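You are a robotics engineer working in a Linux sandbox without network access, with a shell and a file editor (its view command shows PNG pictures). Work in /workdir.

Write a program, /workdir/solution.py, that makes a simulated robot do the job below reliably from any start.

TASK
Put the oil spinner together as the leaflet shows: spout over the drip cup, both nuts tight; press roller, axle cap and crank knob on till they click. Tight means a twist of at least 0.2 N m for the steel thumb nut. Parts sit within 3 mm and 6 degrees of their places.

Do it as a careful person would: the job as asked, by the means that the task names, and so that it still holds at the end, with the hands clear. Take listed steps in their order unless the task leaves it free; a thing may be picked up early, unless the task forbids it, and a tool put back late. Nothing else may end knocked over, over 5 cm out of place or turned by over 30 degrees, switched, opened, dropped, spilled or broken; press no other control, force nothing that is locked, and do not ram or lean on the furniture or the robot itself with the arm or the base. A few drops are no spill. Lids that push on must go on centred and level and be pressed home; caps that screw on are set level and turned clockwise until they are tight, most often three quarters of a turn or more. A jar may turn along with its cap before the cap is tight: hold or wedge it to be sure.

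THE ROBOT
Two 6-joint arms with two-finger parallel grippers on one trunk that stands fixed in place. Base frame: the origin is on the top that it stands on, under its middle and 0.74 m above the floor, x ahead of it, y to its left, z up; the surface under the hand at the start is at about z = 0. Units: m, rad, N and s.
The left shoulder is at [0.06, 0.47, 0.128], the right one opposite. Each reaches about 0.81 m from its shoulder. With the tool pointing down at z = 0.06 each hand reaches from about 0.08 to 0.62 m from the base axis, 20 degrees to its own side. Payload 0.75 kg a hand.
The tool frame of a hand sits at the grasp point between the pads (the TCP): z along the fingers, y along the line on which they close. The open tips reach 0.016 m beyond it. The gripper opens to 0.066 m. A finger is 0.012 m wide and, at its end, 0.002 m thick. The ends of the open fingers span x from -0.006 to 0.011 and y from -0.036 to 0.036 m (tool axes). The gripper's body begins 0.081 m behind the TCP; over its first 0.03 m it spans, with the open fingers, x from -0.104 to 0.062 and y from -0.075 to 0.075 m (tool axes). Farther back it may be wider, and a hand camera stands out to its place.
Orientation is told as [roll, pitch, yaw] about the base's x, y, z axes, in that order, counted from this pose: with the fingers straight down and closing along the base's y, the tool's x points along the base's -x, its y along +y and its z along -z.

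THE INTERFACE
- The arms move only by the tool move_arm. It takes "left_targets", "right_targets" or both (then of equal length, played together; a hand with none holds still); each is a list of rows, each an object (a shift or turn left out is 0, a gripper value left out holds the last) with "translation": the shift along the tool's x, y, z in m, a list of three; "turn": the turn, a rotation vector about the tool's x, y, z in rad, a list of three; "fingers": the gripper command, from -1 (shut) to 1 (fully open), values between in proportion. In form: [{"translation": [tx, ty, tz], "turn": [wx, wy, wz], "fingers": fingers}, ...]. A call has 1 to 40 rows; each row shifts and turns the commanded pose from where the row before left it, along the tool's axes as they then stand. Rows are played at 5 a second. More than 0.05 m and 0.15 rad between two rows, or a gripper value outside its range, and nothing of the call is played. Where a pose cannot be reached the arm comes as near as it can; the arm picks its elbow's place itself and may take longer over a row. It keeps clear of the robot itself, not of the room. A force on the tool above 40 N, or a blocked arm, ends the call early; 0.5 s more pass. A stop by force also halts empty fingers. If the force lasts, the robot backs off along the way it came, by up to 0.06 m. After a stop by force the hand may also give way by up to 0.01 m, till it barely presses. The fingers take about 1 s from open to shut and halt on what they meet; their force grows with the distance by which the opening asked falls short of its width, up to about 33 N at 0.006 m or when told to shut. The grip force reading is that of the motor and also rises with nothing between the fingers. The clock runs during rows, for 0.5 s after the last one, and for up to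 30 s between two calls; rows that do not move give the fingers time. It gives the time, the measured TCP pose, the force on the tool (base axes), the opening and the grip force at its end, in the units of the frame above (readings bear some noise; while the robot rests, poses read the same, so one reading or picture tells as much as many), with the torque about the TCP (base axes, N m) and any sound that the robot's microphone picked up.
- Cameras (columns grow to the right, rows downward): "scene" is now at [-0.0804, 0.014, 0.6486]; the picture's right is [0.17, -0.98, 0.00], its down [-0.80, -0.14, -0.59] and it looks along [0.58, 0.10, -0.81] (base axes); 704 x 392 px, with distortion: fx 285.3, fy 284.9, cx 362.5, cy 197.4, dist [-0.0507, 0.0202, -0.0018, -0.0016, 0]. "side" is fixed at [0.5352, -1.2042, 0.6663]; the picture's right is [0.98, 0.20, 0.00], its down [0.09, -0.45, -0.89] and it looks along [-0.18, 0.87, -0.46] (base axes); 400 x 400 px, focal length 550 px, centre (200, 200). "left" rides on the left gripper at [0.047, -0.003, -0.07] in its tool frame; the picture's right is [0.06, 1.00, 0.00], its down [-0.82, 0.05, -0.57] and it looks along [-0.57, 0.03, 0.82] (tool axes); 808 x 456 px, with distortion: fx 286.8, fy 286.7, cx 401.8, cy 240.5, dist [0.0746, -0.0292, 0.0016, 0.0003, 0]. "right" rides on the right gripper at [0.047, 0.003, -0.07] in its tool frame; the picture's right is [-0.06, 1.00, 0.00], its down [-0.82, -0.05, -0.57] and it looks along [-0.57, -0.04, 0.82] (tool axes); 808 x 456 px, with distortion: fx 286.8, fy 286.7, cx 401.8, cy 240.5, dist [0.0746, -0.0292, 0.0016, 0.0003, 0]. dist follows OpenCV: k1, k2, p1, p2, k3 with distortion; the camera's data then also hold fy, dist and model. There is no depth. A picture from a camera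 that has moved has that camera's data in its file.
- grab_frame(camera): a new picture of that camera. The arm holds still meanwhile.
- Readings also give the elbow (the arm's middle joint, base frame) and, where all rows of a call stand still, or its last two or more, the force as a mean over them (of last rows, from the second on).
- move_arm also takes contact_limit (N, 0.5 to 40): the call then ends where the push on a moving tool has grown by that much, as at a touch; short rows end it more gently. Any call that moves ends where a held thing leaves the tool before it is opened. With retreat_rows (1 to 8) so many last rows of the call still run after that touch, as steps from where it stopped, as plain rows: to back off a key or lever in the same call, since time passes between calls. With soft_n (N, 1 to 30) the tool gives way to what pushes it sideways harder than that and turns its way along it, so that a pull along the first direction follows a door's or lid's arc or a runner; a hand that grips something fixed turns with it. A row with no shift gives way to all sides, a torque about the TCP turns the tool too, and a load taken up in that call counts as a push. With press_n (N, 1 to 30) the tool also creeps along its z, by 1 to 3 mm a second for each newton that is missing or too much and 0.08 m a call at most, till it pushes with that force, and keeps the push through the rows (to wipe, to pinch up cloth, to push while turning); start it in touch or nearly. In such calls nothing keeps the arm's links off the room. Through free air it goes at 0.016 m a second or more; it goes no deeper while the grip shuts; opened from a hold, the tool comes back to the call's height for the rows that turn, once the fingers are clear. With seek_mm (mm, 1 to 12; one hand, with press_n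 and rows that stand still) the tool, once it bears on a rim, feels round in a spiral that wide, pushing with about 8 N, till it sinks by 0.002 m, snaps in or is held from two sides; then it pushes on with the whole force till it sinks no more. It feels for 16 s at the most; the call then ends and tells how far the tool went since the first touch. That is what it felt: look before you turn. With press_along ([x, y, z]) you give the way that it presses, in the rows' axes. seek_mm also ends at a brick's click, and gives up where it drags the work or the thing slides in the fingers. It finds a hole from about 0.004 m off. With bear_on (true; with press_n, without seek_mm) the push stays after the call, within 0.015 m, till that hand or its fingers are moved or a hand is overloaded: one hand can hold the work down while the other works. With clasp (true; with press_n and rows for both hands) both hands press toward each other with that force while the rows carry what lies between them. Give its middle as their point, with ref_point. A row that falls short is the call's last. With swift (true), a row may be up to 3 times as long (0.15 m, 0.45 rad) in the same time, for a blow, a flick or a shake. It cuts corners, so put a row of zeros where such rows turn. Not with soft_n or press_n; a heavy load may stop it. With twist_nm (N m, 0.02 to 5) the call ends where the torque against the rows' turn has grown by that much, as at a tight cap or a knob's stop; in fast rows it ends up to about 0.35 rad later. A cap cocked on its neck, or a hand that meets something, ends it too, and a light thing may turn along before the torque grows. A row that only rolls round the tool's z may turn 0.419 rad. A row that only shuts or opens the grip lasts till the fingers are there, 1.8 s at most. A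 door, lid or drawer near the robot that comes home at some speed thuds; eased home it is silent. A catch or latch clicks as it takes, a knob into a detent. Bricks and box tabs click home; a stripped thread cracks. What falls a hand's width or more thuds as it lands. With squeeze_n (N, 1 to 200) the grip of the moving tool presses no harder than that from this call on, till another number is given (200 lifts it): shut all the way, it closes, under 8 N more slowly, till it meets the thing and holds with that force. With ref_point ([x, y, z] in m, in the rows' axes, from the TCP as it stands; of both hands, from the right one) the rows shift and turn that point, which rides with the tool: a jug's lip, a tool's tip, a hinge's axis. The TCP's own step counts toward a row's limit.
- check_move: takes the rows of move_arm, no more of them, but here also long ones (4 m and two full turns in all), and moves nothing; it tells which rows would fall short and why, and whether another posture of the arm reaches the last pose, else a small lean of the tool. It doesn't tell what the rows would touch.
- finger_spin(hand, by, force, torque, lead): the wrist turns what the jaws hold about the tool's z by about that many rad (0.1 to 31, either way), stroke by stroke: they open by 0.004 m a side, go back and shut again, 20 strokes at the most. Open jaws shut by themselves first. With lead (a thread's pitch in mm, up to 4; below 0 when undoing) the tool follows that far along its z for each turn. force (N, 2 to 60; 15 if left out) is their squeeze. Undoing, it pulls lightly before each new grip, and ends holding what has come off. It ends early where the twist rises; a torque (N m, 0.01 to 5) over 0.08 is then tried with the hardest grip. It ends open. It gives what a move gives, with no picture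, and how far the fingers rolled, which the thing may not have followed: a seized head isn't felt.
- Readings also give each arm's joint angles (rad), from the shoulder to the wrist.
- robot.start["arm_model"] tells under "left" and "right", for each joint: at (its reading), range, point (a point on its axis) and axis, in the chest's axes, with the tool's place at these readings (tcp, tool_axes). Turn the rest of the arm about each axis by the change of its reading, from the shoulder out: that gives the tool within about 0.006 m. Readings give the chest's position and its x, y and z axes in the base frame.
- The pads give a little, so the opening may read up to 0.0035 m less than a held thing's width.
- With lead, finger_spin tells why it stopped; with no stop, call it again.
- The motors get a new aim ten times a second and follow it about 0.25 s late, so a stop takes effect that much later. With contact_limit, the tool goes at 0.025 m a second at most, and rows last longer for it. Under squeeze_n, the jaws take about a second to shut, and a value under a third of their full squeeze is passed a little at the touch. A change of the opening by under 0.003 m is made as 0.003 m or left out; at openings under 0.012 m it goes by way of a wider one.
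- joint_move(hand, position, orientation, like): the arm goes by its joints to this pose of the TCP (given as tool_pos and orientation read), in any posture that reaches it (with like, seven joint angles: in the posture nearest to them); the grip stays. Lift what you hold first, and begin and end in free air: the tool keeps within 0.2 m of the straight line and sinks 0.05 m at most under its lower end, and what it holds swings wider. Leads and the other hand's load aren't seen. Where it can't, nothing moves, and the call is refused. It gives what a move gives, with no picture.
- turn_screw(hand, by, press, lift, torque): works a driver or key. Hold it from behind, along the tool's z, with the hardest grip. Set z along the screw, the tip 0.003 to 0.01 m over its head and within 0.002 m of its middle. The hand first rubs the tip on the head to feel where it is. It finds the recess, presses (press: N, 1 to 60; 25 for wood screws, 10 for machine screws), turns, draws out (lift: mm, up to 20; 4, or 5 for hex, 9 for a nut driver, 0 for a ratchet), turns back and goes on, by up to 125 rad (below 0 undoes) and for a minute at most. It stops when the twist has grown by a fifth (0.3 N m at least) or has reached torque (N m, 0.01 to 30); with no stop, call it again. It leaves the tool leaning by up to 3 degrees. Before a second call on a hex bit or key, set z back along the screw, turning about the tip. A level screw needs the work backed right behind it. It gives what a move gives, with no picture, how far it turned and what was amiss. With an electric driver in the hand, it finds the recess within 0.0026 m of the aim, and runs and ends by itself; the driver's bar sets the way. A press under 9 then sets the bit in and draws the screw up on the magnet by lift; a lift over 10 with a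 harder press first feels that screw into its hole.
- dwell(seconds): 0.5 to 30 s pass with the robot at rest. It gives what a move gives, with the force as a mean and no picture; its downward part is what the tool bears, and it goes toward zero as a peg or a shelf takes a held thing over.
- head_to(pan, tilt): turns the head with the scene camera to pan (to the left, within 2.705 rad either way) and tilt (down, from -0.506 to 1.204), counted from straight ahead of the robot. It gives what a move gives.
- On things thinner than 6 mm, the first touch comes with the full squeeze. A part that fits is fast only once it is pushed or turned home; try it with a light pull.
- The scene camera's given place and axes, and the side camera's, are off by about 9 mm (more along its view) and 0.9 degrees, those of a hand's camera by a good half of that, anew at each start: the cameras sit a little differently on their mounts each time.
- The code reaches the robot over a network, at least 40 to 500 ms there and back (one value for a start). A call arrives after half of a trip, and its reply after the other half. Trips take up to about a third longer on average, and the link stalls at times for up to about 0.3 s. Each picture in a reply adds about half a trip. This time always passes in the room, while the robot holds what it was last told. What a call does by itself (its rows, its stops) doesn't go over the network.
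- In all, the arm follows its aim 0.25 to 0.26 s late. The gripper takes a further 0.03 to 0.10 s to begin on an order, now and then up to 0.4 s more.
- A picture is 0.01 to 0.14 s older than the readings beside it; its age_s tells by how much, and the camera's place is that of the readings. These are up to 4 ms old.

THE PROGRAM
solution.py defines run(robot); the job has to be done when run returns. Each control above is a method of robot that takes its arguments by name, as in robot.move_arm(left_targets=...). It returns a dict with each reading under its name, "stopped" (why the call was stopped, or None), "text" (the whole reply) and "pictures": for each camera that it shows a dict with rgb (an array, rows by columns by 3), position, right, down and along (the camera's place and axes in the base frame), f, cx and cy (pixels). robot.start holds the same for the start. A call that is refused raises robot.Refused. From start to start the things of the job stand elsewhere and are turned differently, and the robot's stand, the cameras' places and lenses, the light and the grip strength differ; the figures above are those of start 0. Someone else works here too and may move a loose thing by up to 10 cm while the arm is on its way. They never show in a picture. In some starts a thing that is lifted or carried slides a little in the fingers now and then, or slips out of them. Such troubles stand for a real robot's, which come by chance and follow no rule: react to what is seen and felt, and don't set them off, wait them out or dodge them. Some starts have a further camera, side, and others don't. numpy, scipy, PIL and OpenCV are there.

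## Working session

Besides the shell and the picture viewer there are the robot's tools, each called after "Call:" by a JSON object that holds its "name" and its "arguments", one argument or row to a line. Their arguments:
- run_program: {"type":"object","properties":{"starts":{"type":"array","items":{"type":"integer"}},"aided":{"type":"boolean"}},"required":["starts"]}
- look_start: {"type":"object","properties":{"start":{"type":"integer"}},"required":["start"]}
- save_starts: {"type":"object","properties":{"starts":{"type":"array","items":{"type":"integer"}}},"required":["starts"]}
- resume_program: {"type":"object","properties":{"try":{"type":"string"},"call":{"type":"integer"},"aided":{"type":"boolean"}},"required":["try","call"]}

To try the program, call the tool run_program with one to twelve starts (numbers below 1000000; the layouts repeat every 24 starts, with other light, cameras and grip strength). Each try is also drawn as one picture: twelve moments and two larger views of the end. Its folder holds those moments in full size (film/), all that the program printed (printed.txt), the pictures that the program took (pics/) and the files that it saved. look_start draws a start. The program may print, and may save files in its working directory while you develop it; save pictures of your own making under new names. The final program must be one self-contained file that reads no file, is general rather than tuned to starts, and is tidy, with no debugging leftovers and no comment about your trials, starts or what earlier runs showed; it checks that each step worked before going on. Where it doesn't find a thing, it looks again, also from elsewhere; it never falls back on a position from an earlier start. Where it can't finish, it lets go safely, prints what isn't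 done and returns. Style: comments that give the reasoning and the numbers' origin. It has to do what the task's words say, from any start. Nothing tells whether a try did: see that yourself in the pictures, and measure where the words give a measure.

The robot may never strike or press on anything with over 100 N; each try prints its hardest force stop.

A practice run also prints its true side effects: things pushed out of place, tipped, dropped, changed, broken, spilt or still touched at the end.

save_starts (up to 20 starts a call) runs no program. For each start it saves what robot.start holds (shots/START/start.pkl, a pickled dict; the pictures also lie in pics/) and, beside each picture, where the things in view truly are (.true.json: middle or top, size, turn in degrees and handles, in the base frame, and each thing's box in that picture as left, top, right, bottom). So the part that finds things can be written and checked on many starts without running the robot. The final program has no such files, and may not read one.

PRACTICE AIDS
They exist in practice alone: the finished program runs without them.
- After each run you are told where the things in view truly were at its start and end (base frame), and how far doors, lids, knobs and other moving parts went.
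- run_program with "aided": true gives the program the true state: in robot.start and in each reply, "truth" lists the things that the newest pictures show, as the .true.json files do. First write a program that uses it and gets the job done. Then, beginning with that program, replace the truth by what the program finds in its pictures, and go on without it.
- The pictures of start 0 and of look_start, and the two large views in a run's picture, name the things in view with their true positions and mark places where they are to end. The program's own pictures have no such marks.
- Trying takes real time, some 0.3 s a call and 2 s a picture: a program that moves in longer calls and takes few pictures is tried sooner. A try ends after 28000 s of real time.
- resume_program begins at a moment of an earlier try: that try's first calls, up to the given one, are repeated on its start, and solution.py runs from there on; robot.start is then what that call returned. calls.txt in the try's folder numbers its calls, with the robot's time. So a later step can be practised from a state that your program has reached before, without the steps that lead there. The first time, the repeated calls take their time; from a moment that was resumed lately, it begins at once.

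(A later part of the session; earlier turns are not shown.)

```bash
cd /workdir; cat src/g_bench.py
```

```text
# ---------------------------------------------------------------- the bench

# How far off the arms may be, from the robot's description: the shoulder's frame, the joints' zeros, the camera.
ERROR_SPREAD = np.repeat([0.3 * DEG, 4 * MM, 2.5 * DEG, 2.5 * DEG, 0.6 * DEG, 5 * MM], 3)
SIGHT = unit(np.array([-0.36, 0, 0.93]))    # tool frame: the middle of what the open fingers leave in view
CALIBRATION_VIEWS = 8

# Places (x, y) that the left hand looks at to see its half of the table, and then to see behind things.
LOOKOUTS = [(0.5, 0.05), (0.52, 0.33), (0.32, 0.3), (0.1, 0.2)]
FURTHER_LOOKOUTS = [(0.2, 0.02), (0.4, 0.18), (0.6, 0.22), (0.45, 0.48), (0.26, 0.46), (0.1, 0.33)]


def whitener(weight, turn, place):
    """Scales a pose's error to unit size, given a fit's weight and what no picture can better."""
    floor = np.diag(np.repeat([turn, place], 3) ** 2)
    return np.linalg.cholesky(np.linalg.inv(np.linalg.inv(weight + np.eye(6)) + floor)).T


class Bench:
    """The robot at its table, and what is known of the things on it."""

    def __init__(self, robot):
        self.link = Link(robot)
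        self.arms = [Arm(self.link, side) for side in ("left", "right")]
        self.base = self.leaflet = None
        self.head = None    # where the head's camera truly is, once the survey is over
        self.loose, self.fitted = [], []
        self.last_seen = np.array([0.3, 0.0, 0.0])    # where a search for a lost part begins
        self.tumbled = set()                          # the parts that may have fallen over
        self.vanished = []                            # things that a near view did not bear out
        self.random = np.random.default_rng(0)
        self.robot_cloud = ROBOT.surface(12 * MM)

    def things(self, without=None):
        """Bodies and poses (room) of all that is on the table."""
        return ([(BASE, self.base)] + [(t.part.body, self.base @ t.pose) for t in self.fitted if t is not without]
                + [(t.part.body, t.pose) for t in self.loose if t is not without])

    def assembly(self, without=None):
        """The base and what is fitted to it, as one body."""
        return BASE.joined([(thing.part.body, thing.pose) for thing in self.fitted if thing is not without])

    @property
    def fixtures(self):
        return [(LEAFLET, self.leaflet), (ROBOT, EYE)]

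    def around(self, thing=None):
        """All that could hide the thing, as one body."""
        return Body().joined(self.things(thing) + self.fixtures)

    def room(self, without=None, things=None):
        clouds = [apply(pose, body.cloud) for body, pose in things or self.things(without)]
        return Room(np.vstack(clouds + [self.robot_cloud, apply(self.leaflet @ SHEET.pose, SHEET.surface(15 * MM))]),
                    apply(self.leaflet, (LEAFLET_DEPTH, 0, 0))[X])

    # ------------------------------------------------------------ getting about

    def home(self, arm):
        """Joint angles at which the arm is out of the other's way and hides nothing from the head."""
        return arm.solve(arm.root @ shift(0.2, 0, 0.19) @ DOWNWARD)[0]

    def travel(self, arm, goal, opening=None):
        """Takes the hand, and what it holds, to the joint angles by a free way; the other arm makes room first."""
        for other in self.arms:
            if other is not arm and abs(other.angles - self.home(other)).max() > 10 * DEG:
                self.follow_way(other, self.home(other))
        self.follow_way(arm, goal, opening)

    def approach(self, arm, goal, lift, opening=None):
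        """Takes the hand to a place straight above the goal."""
        self.travel(arm, arm.solve(shift(z=lift) @ goal)[0], opening)
        arm.errand = goal, lift

    def go_home(self):
        for arm in self.arms:
            self.follow_way(arm, self.home(arm))

    def follow_way(self, arm, goal, opening=None):
        if arm.adrift:
            with suppress(Mishap):    # it is refused near the robot itself; the guess will do to get away
                arm.take_aim()
        load = arm.held and Hull.round_load(arm.held.part, arm.held.pose)
        stations = self.room().way(arm, goal, max(arm.opening, opening or 0), load)
        if stations is None:
            raise Mishap(f"no free way for the {arm.side} hand")
        if len(stations) > 1:
            arm.drive(arm.swept(stations, 0.7 if load else 1.0), opening=opening)

    def viewpoints(self, arm, point, distances, height=0.0):
        """Free joint angles from which the hand's camera has the point in the clear, and the camera's places."""
        bearing = np.arctan2(*(point - arm.root[:3, 3])[1::-1])
        heading, tilt, roll, distance = grid(bearing + span(-120, 120, 20) * DEG, span(-30, 45, 15) * DEG,
                                             span(-30, 30, 15) * DEG, distances)
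        hands = spin(Z, heading) @ spin(Y, -tilt) @ spin(X, roll) @ DOWNWARD
        eyes = point - distance[:, None] * (hands[:, :3, :3] @ SIGHT)
        hands[:, :3, 3] = eyes - hands[:, :3, :3] @ arm.mount[:3, 3]
        angles, spare = arm.solve(hands)
        usable = (spare > 10 * MM) & (abs(angles[:, 3]) < 1.0) & (hands[:, Z, 3] > height)
        gaps, heights = self.room().gap(arm, angles[usable], FULL_OPENING)
        usable[usable] = (gaps > FAR_ENOUGH - MM) & (heights > 50 * MM)
        return angles[usable], eyes[usable]

    # ------------------------------------------------------------ the arms' errors

    def sight_fingers(self, arm):
        """Where the fingers are, seen from the hand's camera; this tells how the camera sits on the hand."""
        view = arm.look()
        view.pose, view.mount = arm.mount, None
        fingers = Body(*[Wire(*edge) for side in (-1, 1) for edge in finger_edges(view.opening, side)])
        roll, x, y, z = grid(span(-2, 2, 1) * DEG, *[span(-9, 9, 1.5) * MM] * 3)
        light = view.tones[..., 0]
        outlines = np.maximum(light, 0.7 * np.median(light[:150]))    # blots out the edges within the dark fingers
        pose = view.best_motion(fingers, EYE, shift(x, y, z) @ spin(Z, roll), image=outlines, blur=1.5)
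        found = fit([view], fingers, pose, (2, 2, 2, 10, 10, 10), reach=6, pivot=EYE)
        return [(inv(view.pose) @ found.pose, whitener(found.weight, 0.05 * DEG, 0.15 * MM))] * int(found.support > 0.6)

    def sight_base(self, view, doubt):
        """The base as the view shows it, when the camera may point wrong by doubt (degrees)."""
        green = view.tones[..., 2] - 1.5 * view.tones[..., 1]
        pitch, yaw, roll = grid(*[span(-doubt, doubt, 0.8) * DEG] * 2, span(-doubt / 2, doubt / 2, 2) * DEG)
        motions = view.pose @ spin(X, pitch) @ spin(Y, yaw) @ spin(Z, roll) @ inv(view.pose)
        return fit([view], BASE, view.best_motion(BASE, self.base, motions, image=green, blur=2), (5, 5, 5, 30, 30, 30), reach=12)

    def calibrate(self):
        """Measures both arms' errors and the base's place by looking at the base from many postures."""
        fingers, sights, views = {arm: [] for arm in self.arms}, {arm: [] for arm in self.arms}, []
        for arm in self.arms:
            for opening in (45 * MM, 25 * MM, FULL_OPENING):
                arm.grip(opening)
                fingers[arm] += self.sight_fingers(arm)
                self.solve_errors(fingers, sights)
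        for arm in self.arms:
            # High enough to clear the posts (168 mm) even with the errors still unknown.
            angles, _ = self.viewpoints(arm, apply(self.base, (0, -0.03, 0.04)), (0.27, 0.36), height=0.22)
            chosen = [angles[length(angles - angles.mean(0)).argmin()]]
            while len(chosen) < CALIBRATION_VIEWS + 4:    # unlike postures, and some to spare
                chosen.append(angles[length((angles[:, None] - chosen) * [2, 2, 1.5, 1, 1, 0.5]).min(1).argmax()])
            spare = chosen[CALIBRATION_VIEWS:]
            for goal in chosen[:1] + sorted(chosen[1:CALIBRATION_VIEWS], key=lambda goal: goal[5]) + spare:
                if len(sights[arm]) < CALIBRATION_VIEWS:
                    self.travel(arm, goal)
                    view = arm.look()
                    found = self.sight_base(view, (12, 7, 4)[min(len(sights[arm]), 2)])
                    note("sight", arm.side, found.support, found.count, step_of(inv(self.base) @ found.pose) / np.repeat([DEG, MM], 3))
                    if found.support > 0.5 and found.count > 100:
                        sights[arm].append((view.angles, inv(view.pose) @ found.pose, whitener(found.weight, 0.07 * DEG, 0.4 * MM)))
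                        self.solve_errors(fingers, sights)
                    views.append((arm, view))
            if len(sights[arm]) < CALIBRATION_VIEWS - 3:
                raise Mishap(f"the {arm.side} hand's camera does not make out the base")
        if self.solve_errors(fingers, sights) > 1.6:    # twice the usual
            raise Mishap("the sights of the base do not agree")
        for arm, view in views:
            arm.place_view(view)
        return [view for _, view in views]

    def solve_errors(self, fingers, sights):
        """The arms' errors and the base's place on the table that explain all sights best; gives the misfit."""
        def misfit(values):
            base = shift(*values[:2]) @ spin(Z, values[2])
            result = [(values[:3] - start[:3]) / [0.1, 0.1, 0.3]]
            for arm, errors in zip(self.arms, values[3:].reshape(2, -1)):
                arm.set_errors(errors)
                result += [errors / ERROR_SPREAD] + [scale @ step_of(arm.mount @ seen) for seen, scale in fingers[arm]]
                if sights[arm]:
                    angles, seen, scale = map(np.array, zip(*sights[arm]))
                    stray = step_of(about(-base[:3, 3], arm.pose_at(angles) @ arm.mount @ seen @ inv(base)))
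                    result.append((scale @ stray[..., None]).ravel())
            return np.concatenate(result)

        start = np.r_[self.base[:2, 3], yaw_of(self.base), self.arms[0].errors, self.arms[1].errors]
        values = least_squares(misfit, start, loss="soft_l1", f_scale=2, x_scale=0.01, max_nfev=30).x
        self.base = shift(*values[:2]) @ spin(Z, values[2])
        note("solve", np.sqrt(np.mean(misfit(values) ** 2)))
        return np.sqrt(np.mean(np.minimum(misfit(values) ** 2, 16)))    # a single bad sight is outvoted

    # ------------------------------------------------------------ keeping track of the base

    def track_base(self, views, screen, least=2 * MM):
        """Follows the base, which slides if a hand pushes it; gives whether the views make it out.

        Only the base's own edges count, as the parts on it have play. One close view places it to about a
        millimetre, which is no better than it is known; so a change of less than least is let be.
        """
        others, spread = screen.joined(self.things()[1:]), (0.01, 0.01, 0.5, 2, 2, 0.5)
        found = fit(views, BASE, self.base, spread, others, reach=4)
        if found.support < 0.5 and found.count > 100:
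            x, y, yaw = grid(*[span(-10, 10, 1.5) * MM] * 2, span(-4, 4, 1) * DEG)
            pose = views[0].best_motion(BASE, self.base, about(self.base[:3, 3], shift(x, y) @ spin(Z, yaw)), others)
            other = fit(views, BASE, pose, spread, others, reach=4)
            note("   wide base", found.support, other.support)
            found = other if other.support > found.support + 0.15 else found
        seen = found.support > 0.4 and found.support * found.count > 55
        posts = [(-POST * MM, 0, 0), (POST * MM, 0, 0)]
        moved = length(apply(flattened(found.pose), posts) - apply(self.base, posts)).max()
        note("base", found.support, found.count, step_of(inv(self.base) @ found.pose)[2:] / [DEG, MM, MM, MM], moved / MM)
        if seen and moved > least:
            note("BASE MOVED", moved / MM)
            self.base = flattened(found.pose)
        return seen

    def spot_base(self):
        """Follows the base with the head's camera if it is far from where it was; gives whether it is."""
        scene = View(self.link.picture("scene"))
        scene.pose = self.head
        here = fit([scene], self.assembly(), self.base, (0.1, 0.1, 0.5, 1.5, 1.5, 1), reach=2)
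        there = here if here.support > 0.55 else find_base(scene, self.assembly())
        note("spot", here.support, there.support)
        moved = there.support > max(here.support + 0.15, 0.3)
        self.base = flattened(there.pose) if moved else self.base
        return moved

    def follow_base(self):
        """Makes sure where the base is: roughly with the head's camera, finely with those of the empty hands."""
        self.spot_base()
        views = [view for arm in self.arms for view in self.look_at(arm, apply(self.base, (0, -0.04, 0)), 0.23)]
        if views:
            self.track_base(views, Body(), 0.8 * MM)

    # ------------------------------------------------------------ looking for things

    def look_at(self, arm, point, height=0.13):
        """Views (one, or none) of a point from as nearly above as may be, with the hand over the tallest part."""
        angles, eyes = self.viewpoints(arm, point, (max(0.3, height + 0.14),), height)
        if not len(angles):
            return []
        price = -2 * unit(eyes - point)[:, Z] + 0.15 * length(angles - arm.angles) + 0.2 * length(angles[:, 3::2])
        self.travel(arm, angles[price.argmin()], FULL_OPENING)
        return [arm.look()]

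    def lookouts(self, places):
        return [(arm, np.array([x, side * y, 0])) for arm, side in zip(self.arms[::-1], (-1, 1)) for x, y in places]

    def spot_parts(self, parts, views):
        """Things for those of the parts that the views show."""
        found = find(parts, views, self.things() + self.fixtures, Body().joined(self.fixtures[:1]), self.tumbled)
        for thing in found:
            note("found", thing.part.name, thing.merit, thing.middle, thing.lean)
            if thing.part in (BAR, WHEEL, ROLLER, CAP) and thing.lean == UPRIGHT:    # marks that show from above
                others = [(other.part.body, other.pose) for other in found if other is not thing]
                orient(thing, nearest_views(views, thing.middle, 3), self.around().joined(others))
        return found

    def survey(self, parts):
        """Finds the base and the leaflet with the head's camera, then the arms' errors, then the parts."""
        for arm in self.arms if self.base is None else []:    # at the start the hands are high above everything
            arm.take_aim()
            arm.drive(arm.swept([arm.angles, self.home(arm)]))
        for pan, tilt in ((0.0, 0.95), (0.3, 0.8), (-0.3, 0.8), (0.0, 1.15)):
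            self.link.call("head_to", pan=pan, tilt=tilt)
            scene = View(self.link.picture("scene"))
            found = find_base(scene, BASE)
            if found.support > 0.45:
                break
        else:
            raise Mishap("the spinner's base is nowhere to be seen")
        self.base, self.loose, eye = flattened(found.pose), [], inv(found.pose) @ scene.pose
        scene.pose = self.base @ eye    # the base tells how the head's camera truly points
        self.leaflet = find_leaflet(scene)
        views = self.calibrate()
        scene.pose = self.base @ eye
        self.leaflet = find_leaflet(scene)
        for arm, point in self.lookouts(LOOKOUTS):
            views += self.look_at(arm, point)
        self.loose = self.spot_parts(parts, views)
        self.head = scene.pose

    def look_round(self, point):
        """Views of a point from five unlike sides, with the hands above anything that may lie on the spinner."""
        places = [(arm, angles, unit(eye - point)) for arm in self.arms
                  for angles, eye in zip(*self.viewpoints(arm, point, (0.28, 0.36), 0.23))]
        if not places:
            return []
        sides = np.array([side for _, _, side in places]) + self.random.normal(0, 0.05, (len(places), 3))
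        chosen = [sides[:, Z].argmax()]
        while len(chosen) < 5:
            chosen.append((length(sides[:, None] - sides[chosen]).min(1) * sides[:, Z]).argmax())
        views = []
        for arm, angles, _ in sorted((places[k] for k in chosen), key=lambda place: (place[0].side, place[1][5])):
            self.travel(arm, angles, FULL_OPENING)
            views.append(arm.look())
        return views

    def lose(self, part, place):
        self.tumbled.add(part)
        self.last_seen = place

    def hunt(self, part, near):
        """The part in whatever pose it lies near a point, as a list of one thing or none."""
        views = self.look_round(np.r_[near[:2], 0.05])
        dump("hunt", views, [part], near, self.things(), self.leaflet)
        return find_fallen(part, views, self.things(), Body().joined(self.fixtures), near) if views else []

    def sightings(self, parts):
        """Things for the parts, first from where one was last seen and then from farther and farther away."""
        near = self.last_seen
        for part in self.tumbled.intersection(parts):
            yield from self.hunt(part, near)
        nearest = min(self.arms, key=lambda arm: length(arm.root[:3, 3] - near))
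        places = sorted(self.lookouts(LOOKOUTS + FURTHER_LOOKOUTS), key=lambda place: length(place[1] - near))
        for arm, point in [(nearest, near * (1, 1, 0))] + places:
            views = self.look_at(arm, point) if parts else []
            for thing in self.spot_parts(parts, views) if views else []:
                yield from (thing.part in self.tumbled and self.hunt(thing.part, thing.middle)) or [thing]

    def search(self, parts):
        """Adds the parts to the loose things. A faint one, or one that has misled before, waits for a better."""
        doubtful = []
        for thing in self.sightings(parts):
            note("sighted", thing.part.name, thing.merit, thing.middle, lean_of(thing.pose) / DEG, thing.askew)
            misled = sum(other.part is thing.part and length(other.middle - thing.middle) < 9 * MM for other in self.vanished)
            worth, thing.sure = thing.merit - 0.15 * misled, misled > 0 and thing.merit > CERTAIN
            if worth < CERTAIN:
                doubtful.append((worth, thing))
            elif thing.part in parts:
                parts.remove(thing.part)
                self.loose.append(thing)
        for _, thing in sorted(doubtful, key=lambda doubt: -doubt[0]):
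            if thing.part in parts and not any(overlap(thing, other) for other in self.loose):
                parts.remove(thing.part)
                self.loose.append(thing)
        self.tumbled.update(parts)

    def look_closely(self, thing, mark, turns, others):
        """A view from where a mark on the thing would show best, over the turns that it may have."""
        turns, choices = turns[::len(turns) // 12 + 1], []
        for arm in self.arms:
            angles, eyes = self.viewpoints(arm, thing.middle, np.array([0.14, 0.18, 0.23]) + thing.part.radius)
            for k in self.random.permutation(len(eyes))[:160]:
                seen = len(mark_outlines(thing, mark, turns, eyes[k], 500, others)[0]) / length(eyes[k] - thing.middle)
                choices.append((seen / (1 + 0.04 * length(angles[k] - arm.angles) + 0.1 * abs(angles[k, 3])), arm, angles[k]))
        if not choices:
            raise Mishap(f"no hand gets a view of the {thing.part.name}")
        _, arm, angles = max(choices, key=lambda choice: choice[0])
        self.travel(arm, angles, FULL_OPENING)
        return arm.look()

    def inspect(self, thing):
        """Looks at the thing from one side after another until it is plain which way it faces."""
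        views, turns = [], thing.part.turns
        for _ in range(5):
            views.append(self.look_closely(thing, thing.part.mark, turns, self.around(thing)))
            self.measure(thing, views[-1])
            turns = orient(thing, views, self.around(thing))
            if thing.oriented:
                return
        raise Mishap(f"cannot tell which way the {thing.part.name} faces")

    def measure(self, thing, view):
        """Corrects a loose thing's place from a near view, or forgets it if it is no longer there."""
        others = self.around(thing)
        if len(view.outline(thing.part.body, thing.pose, others)[0]) > 30:
            seen = weigh(view, thing, others, 8, height=1.5 if thing.part.radius > 50 * MM else 0.2)    # size tells distance
            note("measure", thing.part.name, seen.merit, (seen.middle - thing.middle) / MM)
            show(view, [(thing.part.body, seen.pose)])
            # The farther off the best fit lies, the likelier it is one to a shadow.
            if seen.merit < CONVINCING * (0.7 + length(seen.middle - thing.middle) / (10 * MM)):
                if thing.sure:
                    return
                self.tumbled.update(other.part for other in self.vanished if other.part is thing.part)
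                self.loose.remove(thing)
                self.vanished.append(thing)
                self.last_seen = thing.middle
                raise Mishap(f"the {thing.part.name} is no longer where it was")
            thing.pose = seen.pose
            if thing.part.mark is HOLE: note("   hole", hole_votes(view, thing, others))
            if thing.oriented and thing.part.mark is HOLE and np.diff(hole_votes(view, thing, others)) > 0.6:
                thing.pose = thing.pose @ thing.part.turns[1]
                raise Mishap(f"the {thing.part.name} lies the other way round")
```

```bash
cd /workdir; cat src/f_plan.py
```

```text
# ---------------------------------------------------------------- room to move

class Hull:
    """A convex piece of the hand or its load, in the tool's frame."""

    def __init__(self, corners):
        self.corners = corners
        self.planes = np.unique(ConvexHull(corners).equations.round(6), axis=0).astype(np.float32)

    @classmethod
    def tapered(cls, *sections):
        """From cross-sections (z, x from, x to, y from, y to), in mm."""
        return cls(np.array([(x, y, z) for z, *sides in sections for x, y in box(*sides)]) * MM)

    @classmethod
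    def round_load(cls, part, grip):
        """An upright prism round a part, which sits at grip in the tool's frame."""
        plan = part.body.cloud[:, :2]
        plan = np.unique(plan[(plan @ ring(1, 0, 16)[0][:, :2].T).argmax(0)], axis=0)
        return cls(apply(grip, np.vstack([np.c_[plan, np.full(len(plan), z)] for z in (0, part.height)])))

    def distance(self, points):
        return (points @ self.planes[:, :3].T + self.planes[:, 3]).max(-1)


# From the gripper's given sizes and its pictures. A finger's y counts outwards from its pad.
FINGERTIP = Hull.tapered((15.5, -2, 11.5, 0, 2.5), (-32, -22, 22, 0, 24))
FINGER_ROOT = Hull.tapered((-32, -22, 22, 0, 24), (-48, -28, 40, 0, 42), (-81, -38, 55, 0, 42))
GRIPPER = [Hull.tapered((-81, -45, 62, -75, 75), (-125, -45, 62, -75, 75)),       # rail
           Hull.tapered((-81, -104, -30, -30, 30), (-150, -104, -30, -30, 30)),   # the bracket beside it
           Hull.tapered((-125, -45, 45, -45, 45), (-240, -45, 45, -45, 45))]      # wrist
FOREARM_RADIUS = 40 * MM
FAR_ENOUGH = 30 * MM    # gaps are not told apart beyond this
SLIM = 4 * MM           # the fingertips' place is known that much better than the rest of the hand's

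# The robot's own standing parts, measured in the pictures: the mast, which leans back, and the arms' feet.
# An arm keeps some 25 mm off its own foot, so the feet are taken to be as wide as the plates under them.
ROBOT = Body(Tube(52, 0, 85), Tube(32, 60, 400, turn=spin(Y, -20 * DEG), at=(20, 0, 0)),
             *[Tube(105, 0, 170, at=(60, y, 0)) for y in (-470, 470)])


def hand_gap(poses, opening, points, load=None):
    """The least distance from the hand, and its load, to any of the points, for each tool pose."""
    hulls = [FINGERTIP, FINGER_ROOT, *GRIPPER] + ([load] if load else [])
    corners = np.vstack([hull.corners for hull in hulls] + [(0, -0.075, 0)])
    low, high = corners.min(0) - FAR_ENOUGH, corners.max(0) + FAR_ENOUGH
    gaps = np.full(len(poses), FAR_ENOUGH)
    for first in range(0, len(poses), 32):
        some = poses[first:first + 32]
        bounds = apply(some, corners).reshape(-1, 3)
        near = points[((points > bounds.min(0) - FAR_ENOUGH) & (points < bounds.max(0) + FAR_ENOUGH)).all(1)]
        local = apply(inv(some), near).astype(np.float32)
        inside = ((local > low) & (local < high)).all(-1)
        local = local[inside]
        mirrored = np.c_[local[:, X], abs(local[:, Y]) - np.float32(opening / 2), local[:, Z]]
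        distances = np.full(inside.shape, FAR_ENOUGH)
        distances[inside] = np.min([FINGERTIP.distance(mirrored) + SLIM, FINGER_ROOT.distance(mirrored)]
                                   + [hull.distance(local) for hull in hulls[2:]], axis=0)
        gaps[first:first + 32] = distances.min(1, initial=FAR_ENOUGH)
    return gaps


def hand_corners(opening, load=None):
    """The corners of the fingertips, and those of all the rest."""
    tips, roots = (np.vstack([(hull.corners + [0, opening / 2, 0]) * [1, side, 1] for side in (-1, 1)])
                   for hull in (FINGERTIP, FINGER_ROOT))
    return tips, np.vstack([roots] + [hull.corners for hull in GRIPPER + ([load] if load else [])])


class Room:
    """What the hands have to keep clear of: points on things, the table and the wall behind the leaflet."""

    def __init__(self, points, wall, floor=0.0):
        self.points, self.wall, self.floor = points, wall, floor

    def above(self, floor):
        """The room for a hand that takes something from that level as it would from the table."""
        return Room(self.points[self.points[:, Z] > floor + 2 * MM], self.wall, floor)

    @cached_property
    def plan(self):
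        return cKDTree(self.points[self.points[:, Z] < 0.15, :2])

    def gap(self, arm, angles, opening, load=None):
        """The distance to things and the wall, and the height of the lowest corner, for each set of angles."""
        elbow, wrist, tool = (arm.root @ pose for pose in links(angles + arm.zeros))
        tips, rest = (apply(tool, corners) for corners in hand_corners(opening, load))
        gaps = np.minimum(hand_gap(tool, opening, self.points, load),
                          self.wall - np.maximum(tips[..., X].max(1), rest[..., X].max(1)))
        forearm = np.linspace(elbow[:, :3, 3], wrist[:, :3, 3], 8)[2:]
        gaps = np.minimum(gaps, self.tall_tree.query(forearm, distance_upper_bound=0.08)[0].min(0) - FOREARM_RADIUS)
        return gaps, np.minimum(tips[..., Z].min(1) + SLIM, rest[..., Z].min(1))

    @cached_property
    def tall_tree(self):
        return cKDTree(self.points[self.points[:, Z] > 0.08])

    def way(self, arm, goal, opening, load=None):
        """Stations (joint angles) of a short, free way to the goal, or None."""
        ends = np.array([arm.angles, goal])
        end_places = arm.pose_at(ends)[:, :3, 3]

        def leeway(angles):
            gaps, heights = self.gap(arm, angles, opening, load)
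            return np.minimum(gaps, heights / 3)    # well above the table, where a small part may lie unseen

        def detours(end):
            pose = arm.pose_at(end)
            inward = unit((arm.root[:3, 3] - pose[:3, 3]) * [1, 1, 0])
            rise, pull = grid([0, 0.03, 0.06, 0.1, 0.15, 0.2], [0, 0.04, 0.09, 0.16])
            angles, spare = arm.solve(shift(pull * inward[X], pull * inward[Y], rise) @ pose)
            return [end] + list(angles[1:][spare[1:] > 0])

        def travel(start, end):
            return length((end - start) * [0.4, 0.4, 0.3, 0.15, 0.15, 0.08])

        def free(start, end):
            key = start.tobytes() + end.tobytes()
            if key not in known:
                angles = np.linspace(start, end, int(travel(start, end) / 0.012) + 2)
                # The arm trails its path by up to 10 mm; near the ends it goes slowly and may pass closer.
                from_ends = length(arm.pose_at(angles)[:, None, :3, 3] - end_places)
                known[key] = (leeway(angles) >= np.minimum((at_ends - 2 * MM + 0.1 * from_ends).min(1), 18 * MM)).all()
            return known[key]

        known, at_ends = {}, leeway(ends)
        ways = [(ends[0], up, down, ends[1]) for up in detours(ends[0]) for down in detours(ends[1])]
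        for stations in sorted(ways, key=lambda way: sum(map(travel, way, way[1:]))):
            if free(*stations[:2]) and free(*stations[2:]) and free(*stations[1:3]):
                return [stations[0]] + [b for a, b in zip(stations, stations[1:]) if travel(a, b) > 0]
        return None


# ---------------------------------------------------------------- grips and routes

TILTS = np.array([-40, -30, -20, -10, 0, 8, 15, 22, 30, 37, 45, 55]) * DEG   # positive lowers the camera's side
SIDE_TILTS = np.r_[70:181:15, 195:311:15] * DEG
PLAY = 7 * MM       # between each open pad and the part
# Between the hand and other things; the smaller ones if nothing else goes. The hulls are some 5 mm oversize.
LEAST_GAPS = np.array([6, 2, -4]) * MM
REGRIP = 10.0       # the price of setting a part down and taking it again; the other prices count against it


def open_for(part):
    return min(part.width * MM + 2 * PLAY, FULL_OPENING)


def pad_of(part):
    """The point of the tool that comes to lie between the pads on the part: 4 mm up from the fingertips."""
    return np.array([part.pad, 0, 11.5]) * MM


def lift_for(part):
    """From the grip up to where the fingertips are well above the part."""
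    return max(part.height - part.floor * MM + 35 * MM, 55 * MM)


def tilt_of(tools):
    return np.arctan2(-tools[..., Z, X], -tools[..., Z, Z]).round(6)


def grasps_of(part, tilts):
    """Tool frames in the part's frame, grips by tilts, and which of them the part's own shape allows."""
    hands = spin(Y, -tilts) @ DOWNWARD @ shift(*-pad_of(part))
    tips = apply(hands, FINGERTIP.corners[FINGERTIP.corners[:, Z] > 0])[..., Z]
    heights = np.select([np.cos(tilts) > 0.5, np.cos(tilts) < -0.5],
                        [part.floor * MM - tips.min(1), part.height - part.floor * MM - tips.max(1)], part.height / 2)
    x, y, heading = np.array(part.grips).T
    grasps = (shift(x * MM, y * MM) @ spin(Z, heading))[:, None] @ shift(z=heights) @ hands
    allowed = hand_gap(grasps.reshape(-1, 4, 4), open_for(part), part.body.cloud) > SLIM + 0.5 * MM
    return grasps, allowed.reshape(grasps.shape[:2])


def wrench_at(tilt):
    """The tool in the frame of a nut that it spins."""
    return grasps_of(SPUN_NUT, np.array([tilt]))[0][0, 0]


@dataclass
class Move:
    arm: Arm
    grasp: np.ndarray    # the tool in the part's frame as it is taken
    target: np.ndarray   # where the part is brought
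    final: bool


@dataclass
class Stop:
    """A place where a part is taken or put down, with a price for each arm, grip and tilt."""

    pose: np.ndarray
    lift: float          # how far the hand goes straight up and down there
    room: Room
    prices: np.ndarray
    checked: np.ndarray  # for each arm, whether nearness is in the prices yet


class Router:
    """Finds the cheapest chain of grips that takes a part from where it lies to its goal.

    Prices are for lean, stretch and nearness to other things, and for being like a tool pose that has failed.
    A move costs the prices at both its ends. Nearness is slow to work out, so it is added only where it counts.
    """

    def __init__(self, arms, part, grasps, allowed, failed, least_gap, slack=0.0):
        self.arms, self.part, self.grasps, self.allowed, self.failed = arms, part, grasps, allowed, failed
        self.least_gap = least_gap
        self.slack = slack    # how much nearer to the table than planned a hand may be once it holds the part

    @classmethod
    def for_loose(cls, arms, thing, failed, least_gap=LEAST_GAPS[0]):
        tilts = np.r_[TILTS, SIDE_TILTS] if thing.lean else TILTS
        return cls(arms, thing.part, *grasps_of(thing.part, tilts), failed, least_gap)

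    @classmethod
    def for_given(cls, arm, grasps, failed):
        return cls([arm], arm.held.part, grasps, np.ones(grasps.shape[:2], bool), failed, LEAST_GAPS[-1], 3 * MM)

    @classmethod
    def for_held(cls, arm, failed):
        """The grip is given, but a round part may still be put down at any heading."""
        headings = HEADINGS if arm.held.part.is_round else HEADINGS[:1]
        return cls.for_given(arm, (spin(Z, headings) @ inv(arm.held.pose))[:, None], failed)

    def stop(self, pose, room, lift=None, extra=0.0):
        lift = lift or lift_for(self.part)
        tools = pose @ self.grasps
        usable = self.allowed & (abs(tools[..., Z, Y]) < 0.5) & (tools[..., Z, Z] < -0.45)
        tools, prices = tools[usable], np.full((len(self.arms),) + usable.shape, np.inf)
        tilt, roll = tilt_of(tools) / DEG, np.arcsin(tools[:, Z, Y]) / DEG
        tips, rest = (apply(tools, corners)[..., Z].min(1) - room.floor + self.slack
                      for corners in hand_corners(open_for(self.part)))
        common = (0.025 * abs(tilt) + 0.05 * np.maximum(-tilt, 0) + 0.3 * np.maximum(abs(roll) - 7, 0)
                  + np.where((tips > 0.3 * MM) & (rest > 6 * MM), 0, np.inf))
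        for other in self.failed:
            common += 6 * ((length(tools[:, :3, 3] - other[:3, 3]) < 0.03) & (np.einsum("nij,ij->n", tools[:, :3, :3], other[:3, :3]) > 2.8))
        for arm, own in zip(self.arms, prices):
            (angles, spare), spare_above = arm.solve(tools), arm.solve(shift(z=lift) @ tools)[1]
            spare = np.minimum(spare, spare_above)
            price = 0.5 * angles[:, 3] ** 2 + 0.15 * angles[:, 5] ** 2 + np.maximum(2 - spare / SUPPLE, 0) ** 2
            own[usable] = np.where(spare > 0, common + price, np.inf)
        return Stop(pose, lift, room, prices + extra, np.zeros(len(self.arms), bool))

    def check(self, stop, number):
        """Raises an arm's prices by how near its open hand comes to other things on its way down."""
        arm, usable = self.arms[number], np.isfinite(stop.prices[number])
        gaps = np.full(usable.sum(), FAR_ENOUGH)
        for rise in span(0, stop.lift, 35 * MM):
            left = gaps > self.least_gap
            if left.any():
                angles = arm.solve(shift(z=rise) @ stop.pose @ self.grasps[usable][left])[0]
                gaps[left] = np.minimum(gaps[left], stop.room.gap(arm, angles, open_for(self.part))[0])
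        prices = 4 * np.maximum((22 * MM - gaps) / (16 * MM), 0) ** 2 + 3 * np.maximum(3 - gaps / MM, 0)
        stop.prices[number][usable] += np.where(gaps > self.least_gap, prices, np.inf)
        stop.checked[number] = True

    def cheapest_of(self, stops):
        """The stop, the grasp and the price that are best for a single taking or putting down."""
        while stops:
            stop = min(stops, key=lambda stop: stop.prices.min() + 0.5 * (not stop.checked.all()))
            arm, grip, tilt = np.unravel_index(stop.prices.argmin(), stop.prices.shape)
            if stop.checked[arm] or not np.isfinite(stop.prices.min()):
                return stop, self.grasps[grip, tilt], stop.prices.min()
            self.check(stop, arm)
        return None, None, np.inf

    def spots(self, room, leans):
        """Stops at free places on the table, the roomier the cheaper."""
        part, found = self.part, []
        x, y = grid(span(0.09, 0.45, 0.03), span(-0.39, 0.39, 0.03))
        for lean in leans:
            plan = apply(part.resting(lean), part.body.cloud)[:, :2]
            plan = plan[ConvexHull(plan).vertices]
            plan = np.vstack([np.linspace(a, b, 1 + int(length(b - a) / 0.02), endpoint=False)
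                              for a, b in zip(plan, np.roll(plan, 1, 0))] + [(0, 0)])
            yaws = HEADINGS[:1] if part.is_round and lean != LYING else HEADINGS[::2]
            for yaw in yaws:
                stands = shift(x, y) @ spin(Z, yaw)
                free = room.plan.query(apply(stands, np.c_[plan, np.zeros(len(plan))])[..., :2])[0].min(1)
                price = 30 * np.maximum(0.07 - free, 0)
                chosen, apart = [], 0.04 if len(yaws) == 1 else 0.08
                for k in np.argsort(price + 0.1 * abs(y)):
                    if free[k] > 18 * MM and all(np.hypot(x[k] - x[j], y[k] - y[j]) > apart for j in chosen):
                        chosen.append(k)
                found += [self.stop(stands[k] @ part.resting(lean), room, extra=price[k]) for k in chosen]
        return found

    def first_move(self, start, goal, direct=True):
        """The first move of the cheapest chain, or None. Without direct the chain has a stop on the table."""
        stops = [start, goal]
        chain, total = self.cheapest_chain(stops, 1) if direct else (None, np.inf)
        if total > REGRIP + 2:
            lean = round(lean_of(start.pose) / LYING) * LYING
            stops += self.spots(goal.room, {*self.part.rests, lean} if lean else [UPRIGHT])
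            other, other_total = self.cheapest_chain(stops, 3 + (lean == UPTURNED))
            chain, total = (other, other_total) if other_total < total else (chain, total)
        if chain is None:
            return None
        arm, kind, stop = chain[0]
        grip, tilt = ((start.prices[arm, :, kind].argmin(), kind) if self.part.is_round
                      else np.unravel_index(kind, self.allowed.shape))
        note("chain", self.part.name, total, [(self.arms[a].side, k) for a, k, _ in chain])
        return Move(self.arms[arm], self.grasps[grip, tilt], stops[stop].pose, stop == 1)

    def cheapest_chain(self, stops, most):
        """The cheapest chain from the first stop to the second, as [(arm, kind of grasp, stop)], and its price.

        It has one move if most is 1, else from two up to most.
        """
        while True:
            # A round part may be put down at another heading, so only the tilt has to match at both ends.
            prices = np.array([(stop.prices.min(1) if self.part.is_round else stop.prices.reshape(len(self.arms), -1))
                               + 0.5 * ~stop.checked[:, None] for stop in stops]).reshape(len(stops), -1)
            reached, history, best = np.r_[0, np.full(len(stops) - 1, np.inf)], [], (np.inf, 0)
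            for count in range(1, most + 1):
                taken = reached[:, None] + prices
                put = taken.min(0) + prices
                history.append((taken.argmin(0), put.argmin(1)))
                reached = put.min(1)
                if (count > 1 or most == 1) and reached[1] < best[0]:
                    best = (reached[1], count)
                reached[:2] = np.inf
                reached += REGRIP
            if best[1] == 0:
                return None, np.inf
            chain, stop, unchecked = [], 1, set()
            for source, way in history[best[1] - 1::-1]:
                arm, kind = divmod(way[stop], prices.shape[1] // len(self.arms))
                chain.insert(0, (arm, kind, stop))
                unchecked |= {(end, arm) for end in (stop, source[way[stop]]) if not stops[end].checked[arm]}
                stop = source[way[stop]]
            if not unchecked:
                return chain, best[0]
            for stop, arm in unchecked:
                self.check(stops[stop], arm)


def free_arc(arm, room, axis, grasp):
    """The widest range of headings (high, low) through which the open hand can go round a nut at that grasp."""
    headings = np.arange(0, 720, 4) * DEG
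    angles, spare = arm.solve(axis @ spin(Z, headings) @ grasp)
    usable = (spare > 0) & (abs(angles[:, 3]) < 1.3) & (abs(angles[:, 5]) < 2.7)
    usable[:90][usable[:90]] = usable[90:][usable[90:]] = room.gap(arm, angles[:90][usable[:90]], open_for(NUT))[0] > 9 * MM
    for least in np.array([1, 0.75, 0.5, 0.25]) * SUPPLE:    # the arm stretches further only to make up a radian
        widest = max(np.split(np.arange(len(headings)), np.flatnonzero(~usable | (spare < least))), key=len)
        if len(widest) > 15:
            break
    return (headings[widest[-1]], headings[widest[1]]) if len(widest) > 1 else (0.0, 0.0)
```

```bash
cd /workdir; cat src/a_head.py src/e_arm.py
```

```text
"""Puts the oil spinner together.

The leaflet's order: bush and cup, drum, basket, lid, two sleeves, bar, two nuts, wheel and roller, cap and knob.

The holes leave about half a millimetre of play, while the arms' readings are off by millimetres and degrees.
So each arm first measures its own errors by looking at the spinner's base from several sides. After that every
part is measured by the hand's camera on the table, in the fingers and in its place, by fitting its outline
to the picture. A part that one grip cannot take all the way is set down and taken again, by either hand.

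Frames are 4 x 4 matrices, in metres; shapes are given in millimetres.
"""
from contextlib import suppress
from dataclasses import dataclass, replace
from functools import cached_property

import cv2
import numpy as np
from numpy.lib.stride_tricks import sliding_window_view
from scipy.optimize import least_squares
from scipy.spatial import ConvexHull, cKDTree
from scipy.spatial.transform import Rotation

MM = 1e-3
DEG = np.pi / 180
EYE = np.eye(4)
X, Y, Z = 0, 1, 2


class Mishap(Exception):
    """A step went wrong in a way that looking again and starting it anew may mend."""


# ---------------------------------------------------------------- frames

def frame(turn=np.eye(3), place=(0, 0, 0)):
    result = np.eye(4)
    result[:3, :3], result[:3, 3] = turn, place
    return result


def shift(x=0.0, y=0.0, z=0.0):
    """A shift, or an array of them."""
    place = np.stack(np.broadcast_arrays(x, y, z), -1)
    result = np.tile(EYE, place.shape[:-1] + (1, 1))
    result[..., :3, 3] = place
    return result


def spin(axis, angle):
    """A turn about a coordinate axis, or an array of them."""
    result = np.tile(EYE, np.shape(angle) + (1, 1))
    i, j = (axis + 1) % 3, (axis + 2) % 3
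    result[..., i, i] = result[..., j, j] = np.cos(angle)
    result[..., j, i], result[..., i, j] = np.sin(angle), -np.sin(angle)
    return result


def nudge(step):
    """The frame of a rotation vector followed by a shift (six numbers)."""
    return frame(Rotation.from_rotvec(step[:3]).as_matrix(), step[3:])


def step_of(pose):
    """The inverse of nudge, also for an array of frames."""
    return np.concatenate([Rotation.from_matrix(pose[..., :3, :3]).as_rotvec(), pose[..., :3, 3]], -1)


def inv(pose):
    result = np.zeros_like(pose)
    result[..., :3, :3] = np.swapaxes(pose[..., :3, :3], -1, -2)
    result[..., :3, 3:] = -result[..., :3, :3] @ pose[..., :3, 3:]
    result[..., 3, 3] = 1
    return result


def apply(pose, points):
    """Points (n x 3, or a single one) carried by a frame or by each of an array of frames."""
    points = np.asarray(points, float)
    moved = np.atleast_2d(points) @ np.swapaxes(pose[..., :3, :3], -1, -2) + pose[..., None, :3, 3]
    return moved[..., 0, :] if points.ndim == 1 else moved


def about(point, motion):
    """The motion, given in the room's axes, with its turn centred on the point."""
    return shift(*point) @ motion @ shift(*-np.asarray(point))


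def length(vectors):
    return np.linalg.norm(vectors, axis=-1)


def unit(vectors):
    return vectors / (length(vectors)[..., None] + 1e-12)


def span(low, high, step):
    """Evenly spaced values with both ends, at most one step apart."""
    return np.linspace(low, high, max(int(np.ceil((high - low) / step - 1e-9)), 1) + 1)


def grid(*axes):
    return [values.ravel() for values in np.meshgrid(*axes, indexing="ij")]


def yaw_of(pose):
    return np.arctan2(pose[1, 0], pose[0, 0])


def flattened(pose):
    """The pose as it would stand on the table."""
    return shift(*pose[:2, 3]) @ spin(Z, yaw_of(pose))


def lean_of(pose):
    return np.arccos(np.clip(pose[2, 2], -1, 1))


# ---------------------------------------------------------------- the arms

# Link lengths from robot.start["arm_model"]. The joint angles used here are zero with the arm stretched out
# level; the limits are the model's, a little narrowed.
UPPER_ARM, FOREARM, HAND = 0.3059, 0.3, 0.1998
FLANGE = spin(Y, 90 * DEG)
LOWEST = np.array([-2.9, -3.1, 0.0, -2.0, 0.25, -2.9])
HIGHEST = np.array([2.9, -0.25, 2.6, 2.0, 2.1, 2.9])
STRETCH = 0.595                 # shoulder to wrist; at the full 0.606 the elbow would have no control left
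SUPPLE = 15 * MM                # the spare reach for fine work; it leaves the elbow bent by 34 degrees
DOWNWARD = spin(Y, 180 * DEG)   # the tool at orientation zero
FULL_OPENING = 66 * MM
LENS = {"left": np.array([47.25, -2.9, -70.5]) * MM, "right": np.array([47.25, 2.9, -70.5]) * MM}    # as given, tool frame

# A joint comes to rest short of its aim: by its friction, either way, and by its sag. Both were measured over
# many moves, in degrees, as a constant and a share for each N m that the arm's own weight puts on the joint.
FRICTION = np.array([[0.16, 0.53, 0.44, 0.1, 0.22, 0.14], [0, 0.08, 0, 0, 0, 0]]) * DEG
SAG = np.array([[0, 0.18, 0.41, 0, 0, 0], [0, 0.15, 0, 0.66, 0.28, 0]]) * DEG


def links(angles):
    """The frames of elbow, wrist and tool, from the shoulder."""
    q = np.moveaxis(angles, -1, 0)
    elbow = spin(Z, q[0]) @ spin(Y, q[1]) @ shift(UPPER_ARM)
    wrist = elbow @ spin(Y, q[2]) @ shift(FOREARM)
    return elbow, wrist, wrist @ spin(X, q[3]) @ spin(Y, q[4]) @ spin(X, q[5]) @ shift(HAND) @ FLANGE


def angles_for(tool):
    """Joint angles, elbow up, for tool frames given from the shoulder, and the stretch that they take."""
    wrist = tool[..., :3, 3] - HAND * tool[..., :3, Z]
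    stretch = length(wrist)
    far = np.clip(stretch, 0.02, UPPER_ARM + FOREARM - 1e-6)
    swing = np.arctan2(wrist[..., Y], wrist[..., X])
    lift = -np.arcsin(wrist[..., Z] / stretch) - np.arccos((UPPER_ARM**2 + far**2 - FOREARM**2) / (2 * UPPER_ARM * far))
    bend = np.arccos((far**2 - UPPER_ARM**2 - FOREARM**2) / (2 * UPPER_ARM * FOREARM))
    rest = spin(Y, -lift - bend) @ spin(Z, -swing) @ tool @ FLANGE.T
    return np.stack([swing, lift, bend, np.arctan2(rest[..., 1, 0], -rest[..., 2, 0]),
                     np.arccos(np.clip(rest[..., 0, 0], -1, 1)), np.arctan2(rest[..., 0, 1], rest[..., 0, 2])], -1), stretch


def burden(angles):
    """The moments (N m) of the arm's weight that matter, taking 8, 9 and 9 N for upper arm, forearm and hand."""
    elbow, wrist, tool = links(angles)
    hand = 9 * 0.4 * (tool - wrist)[..., :3, 3]
    arm = 8.5 * elbow[..., :3, 3] + 13.5 * wrist[..., :3, 3] + hand
    axes = (elbow[..., :3, Y], wrist[..., :3, X], (wrist @ spin(X, angles[..., 3]))[..., :3, Y])
    result = np.zeros(angles.shape)
    for joint, axis, lever in zip((1, 3, 4), axes, (arm, hand, hand)):
        result[..., joint] = axis[..., Y] * lever[..., X] - axis[..., X] * lever[..., Y]
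    return result


def eased(count):
    """Shares of a way for so many rows, starting and ending gently."""
    speed = np.minimum(np.minimum(np.arange(count), np.arange(count)[::-1]) + 0.5, 2.0)
    return np.cumsum(speed) / speed.sum()


def rows_for(way, turn, pace):
    """How many eased rows a move of that length and turn takes at this share of the greatest speed."""
    return int(np.ceil(max(way / 0.04, turn / 0.12) / pace + 1.5))


class Link:
    """The line to the robot, with its latest readings and the sounds it has reported."""

    def __init__(self, robot):
        self.robot, self.reply, self.heard = robot, robot.start, ""

    def call(self, control, **arguments):
        try:
            self.reply = getattr(self.robot, control)(**arguments)
        except self.robot.Refused as refusal:
            raise Mishap(f"{control} was refused: {refusal}") from refusal
        self.heard += str(self.reply.get("heard", ""))
        return self.reply

    def picture(self, camera):
        return self.robot.grab_frame(camera=camera)["pictures"][camera]


class Arm:
    """One arm. angles are the joints as read; pose is where the tool truly is, given the measured errors."""

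    def __init__(self, link, side):
        self.link, self.side = link, side
        start = link.robot.start
        self.shoulder = shift(*np.add(start["chest position"], start["arm_model"][side]["point"][1]))
        # The tool's place is read with a fixed offset of about a millimetre, which the camera's place is free of.
        camera, self.offset = View(start["pictures"][side]).read, np.zeros(3)
        self.offset = np.clip(apply(self.read_pose, LENS[side]) - camera[:3, 3], -2 * MM, 2 * MM)
        self.read_mount = inv(self.read_pose) @ camera
        self.set_errors(np.zeros(18))
        self.aim = self.read_pose       # the commanded pose, from which the rows count
        self.adrift = True              # whether that is only a guess, as at first and after a stop
        self.bias = np.zeros(6)         # what the friction model leaves unexplained, such as a load's sag
        self.moves = 0                  # free moves since the load last changed
        self.held = None
        self.errand = None              # while the hand is down among things: its goal, and how far it came down

    def set_errors(self, errors):
        """The errors of the shoulder's frame, of the six joints' zeros and of the camera's mount."""
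        self.errors, self.zeros = errors, errors[6:12]
        self.root, self.mount = self.shoulder @ nudge(errors[:6]), self.read_mount @ nudge(errors[12:])

    def reading(self, name):
        return self.link.reply[f"{self.side}_{name}"]

    @property
    def read_pose(self):
        return frame(Rotation.from_euler("xyz", self.reading("orientation")).as_matrix(),
                     self.reading("tool_pos") - self.offset) @ DOWNWARD

    @property
    def angles(self):
        return angles_for(inv(self.shoulder) @ self.read_pose)[0]

    @property
    def pose(self):
        return self.pose_at(self.angles)

    @property
    def opening(self):
        return self.reading("grip_width")

    @property
    def has_lost_load(self):
        return self.held is not None and self.opening < self.held.part.width * MM / 2

    def pose_at(self, angles):
        return self.root @ links(angles + self.zeros)[2]

    def solve(self, poses):
        """The joint angles for true poses, and the spare reach (m), which is negative where there are none."""
        angles, stretch = angles_for(inv(self.root) @ poses)
        angles = angles - self.zeros
        return angles, np.where(((angles > LOWEST) & (angles < HIGHEST)).all(-1), STRETCH - stretch, -1.0)

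    def look(self):
        view = View(self.link.picture(self.side), self.opening)
        view.angles = angles_for(inv(self.shoulder) @ view.read @ inv(self.read_mount))[0]
        self.place_view(view)
        return view

    def place_view(self, view):
        view.mount, view.tool = self.mount, self.pose_at(view.angles)
        view.pose = view.tool @ self.mount

    @property
    def resting_aim(self):
        """The commanded pose that holds the arm where it is. A stop leaves one like it, to within some 5 mm."""
        return self.shoulder @ links(self.angles + self.lead(self.angles, 0))[2]

    def take_aim(self):
        """Makes the commanded pose a known one; only in free air."""
        self.bias, self.moves = np.zeros(6), 0
        aim = self.resting_aim
        self.link.call("joint_move", hand=self.side, position=aim[:3, 3].tolist(), like=list(self.reading("joint angles")),
                       orientation=Rotation.from_matrix((aim @ DOWNWARD.T)[:3, :3]).as_euler("xyz").tolist())
        self.aim, self.adrift = aim, False

    def send(self, aims, opening=None, rest=1, **options):
        """Plays rows through the commanded poses, then holds still for some rows."""
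        rows = []
        for aim in aims:
            step = step_of(inv(self.aim) @ aim)
            most = 0.41 if abs(np.delete(step, Z)).max() < 1e-7 else 0.145    # a row's limits; a plain roll may be longer
            count = int(max(length(step[:3]) / most, length(step[3:]) / 0.048)) + 1
            for k in range(count):
                row = step_of(inv(nudge(step * k / count)) @ nudge(step * (k + 1) / count)).round(7)
                rows.append({"translation": row[3:].tolist(), "turn": row[:3].tolist()})
            self.aim = aim
        rows += [{"translation": [0.0, 0.0, 0.0]} for _ in range(rest)]
        if opening is not None:
            rows[0]["fingers"] = float(np.clip(2 * opening / FULL_OPENING - 1, -1, 1))
        for first in range(0, len(rows), 40):
            reply = self.link.call("move_arm", **{f"{self.side}_targets": rows[first:first + 40]}, **options)
            if reply["stopped"]:
                self.aim, self.adrift = self.resting_aim, True
                break
        return reply

    def lead(self, angles, way):
        """The aim's lead over joints that move forward (way 1) or back (-1), or that are to stay put (0)."""
        moments = burden(angles)
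        return way * (FRICTION[0] + FRICTION[1] * moments) - SAG[0] - SAG[1] * moments + self.bias

    def drive(self, path, free=True, **options):
        """Moves the joints through the rows of the path. Only moves in free air teach about friction."""
        path = np.atleast_2d(path)
        steps = np.diff(np.vstack([self.angles, path]), axis=0)
        way = np.sign(steps) * (abs(steps) > 1e-5)
        for k in range(1, len(way)):
            way[k] = np.where(way[k] == 0, way[k - 1], way[k])
        reply = self.send(self.shoulder @ links(path + self.lead(path, way))[2], **options)
        if reply["stopped"]:
            if free:
                raise Mishap(reply["stopped"])
        elif free:
            # Each call's aim is off by about a millimetre at random, so a miss is believed only in part.
            miss = abs(way[-1]) * np.clip(path[-1] - self.angles, -DEG, DEG)
            self.bias = np.clip(self.bias + max(1 / (self.moves + 1.5), 0.25) * miss, -1.3 * DEG, 1.3 * DEG)
            self.moves += 1
        return reply

    def swept(self, stations, pace=1.0):
        """The rows of a path that runs straight, in joint angles, from station to station."""
        rows = []
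        for start, end in zip(stations, stations[1:]):
            poses = self.pose_at(np.linspace(start, end, 9))
            steps = step_of(inv(poses[:-1]) @ poses[1:])
            count = rows_for(length(steps[:, 3:]).sum(), length(steps[:, :3]).sum(), pace)
            rows.append(start + eased(count)[:, None] * (end - start))
        return np.vstack(rows)

    def straight(self, goal, pace=0.5):
        """The rows of a path on which the tool runs straight to the goal."""
        start = self.pose
        step = step_of(inv(start) @ goal)
        shares = eased(rows_for(length(step[3:]), length(step[:3]), pace))
        return self.solve(np.array([start @ nudge(share * step) for share in shares]))[0]

    def glide(self, goal, pace=0.5, **options):
        return self.drive(self.straight(goal, pace), **options)

    def withdraw(self, **options):
        """Goes straight up to the height from which the errand began."""
        goal, lift = self.errand
        self.glide(shift(z=max(goal[Z, 3] + lift - self.pose[Z, 3], 0)) @ self.pose, **options)
        self.errand = None

    def rates(self, point):
        """How the tool turns and how a point of it (room) moves with each joint: 6 x 6."""
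        moved = self.pose_at(self.angles + 1e-5 * np.eye(6)) @ inv(self.pose)
        return step_of(shift(*-point) @ moved @ shift(*point)).T / 1e-5

    def settle(self, goal, point, tolerance=0.5 * MM, turn=2 * DEG):
        """Brings a point of the tool (its frame) to its place in the goal pose; gives the miss (room).

        Turning the shoulder or the elbow back means crossing up to 20 mm of slack, so the last millimetres are
        made with the swing and the wrist, at the price of a fraction of a degree in lean.
        """
        allowed = np.array([0.8 * DEG, 0.8 * DEG, turn, tolerance, tolerance, 2 * MM])
        for attempt in range(7):
            here = apply(self.pose, point)
            miss = step_of(shift(*-here) @ goal @ inv(self.pose) @ shift(*here))
            if attempt >= SETTLELOG: note("      settle", attempt, miss / np.repeat([DEG, MM], 3), self.angles / DEG, self.bias / DEG, self.reading("contact_force"))
            if attempt == 6 or (length(miss[3:5]) < tolerance and (abs(miss) < allowed).all()):
                return miss[3:]
            rates = self.rates(here) / allowed[:, None]
            for joints in ([0, 4], [0, 4, 5], [0, 3, 4, 5], [0, 1, 3, 4, 5], [0, 1, 2, 3, 4, 5]):
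                step = np.zeros(6)
                step[joints] = np.linalg.lstsq(rates[:, joints], miss / allowed, rcond=None)[0]
                if abs(rates @ step - miss / allowed).max() < 0.85:
                    break
            self.drive(self.angles + np.where(abs(step) > 0.02 * DEG, step, 0))

    def grip(self, opening, **options):
        return self.send([], opening, **options)
```

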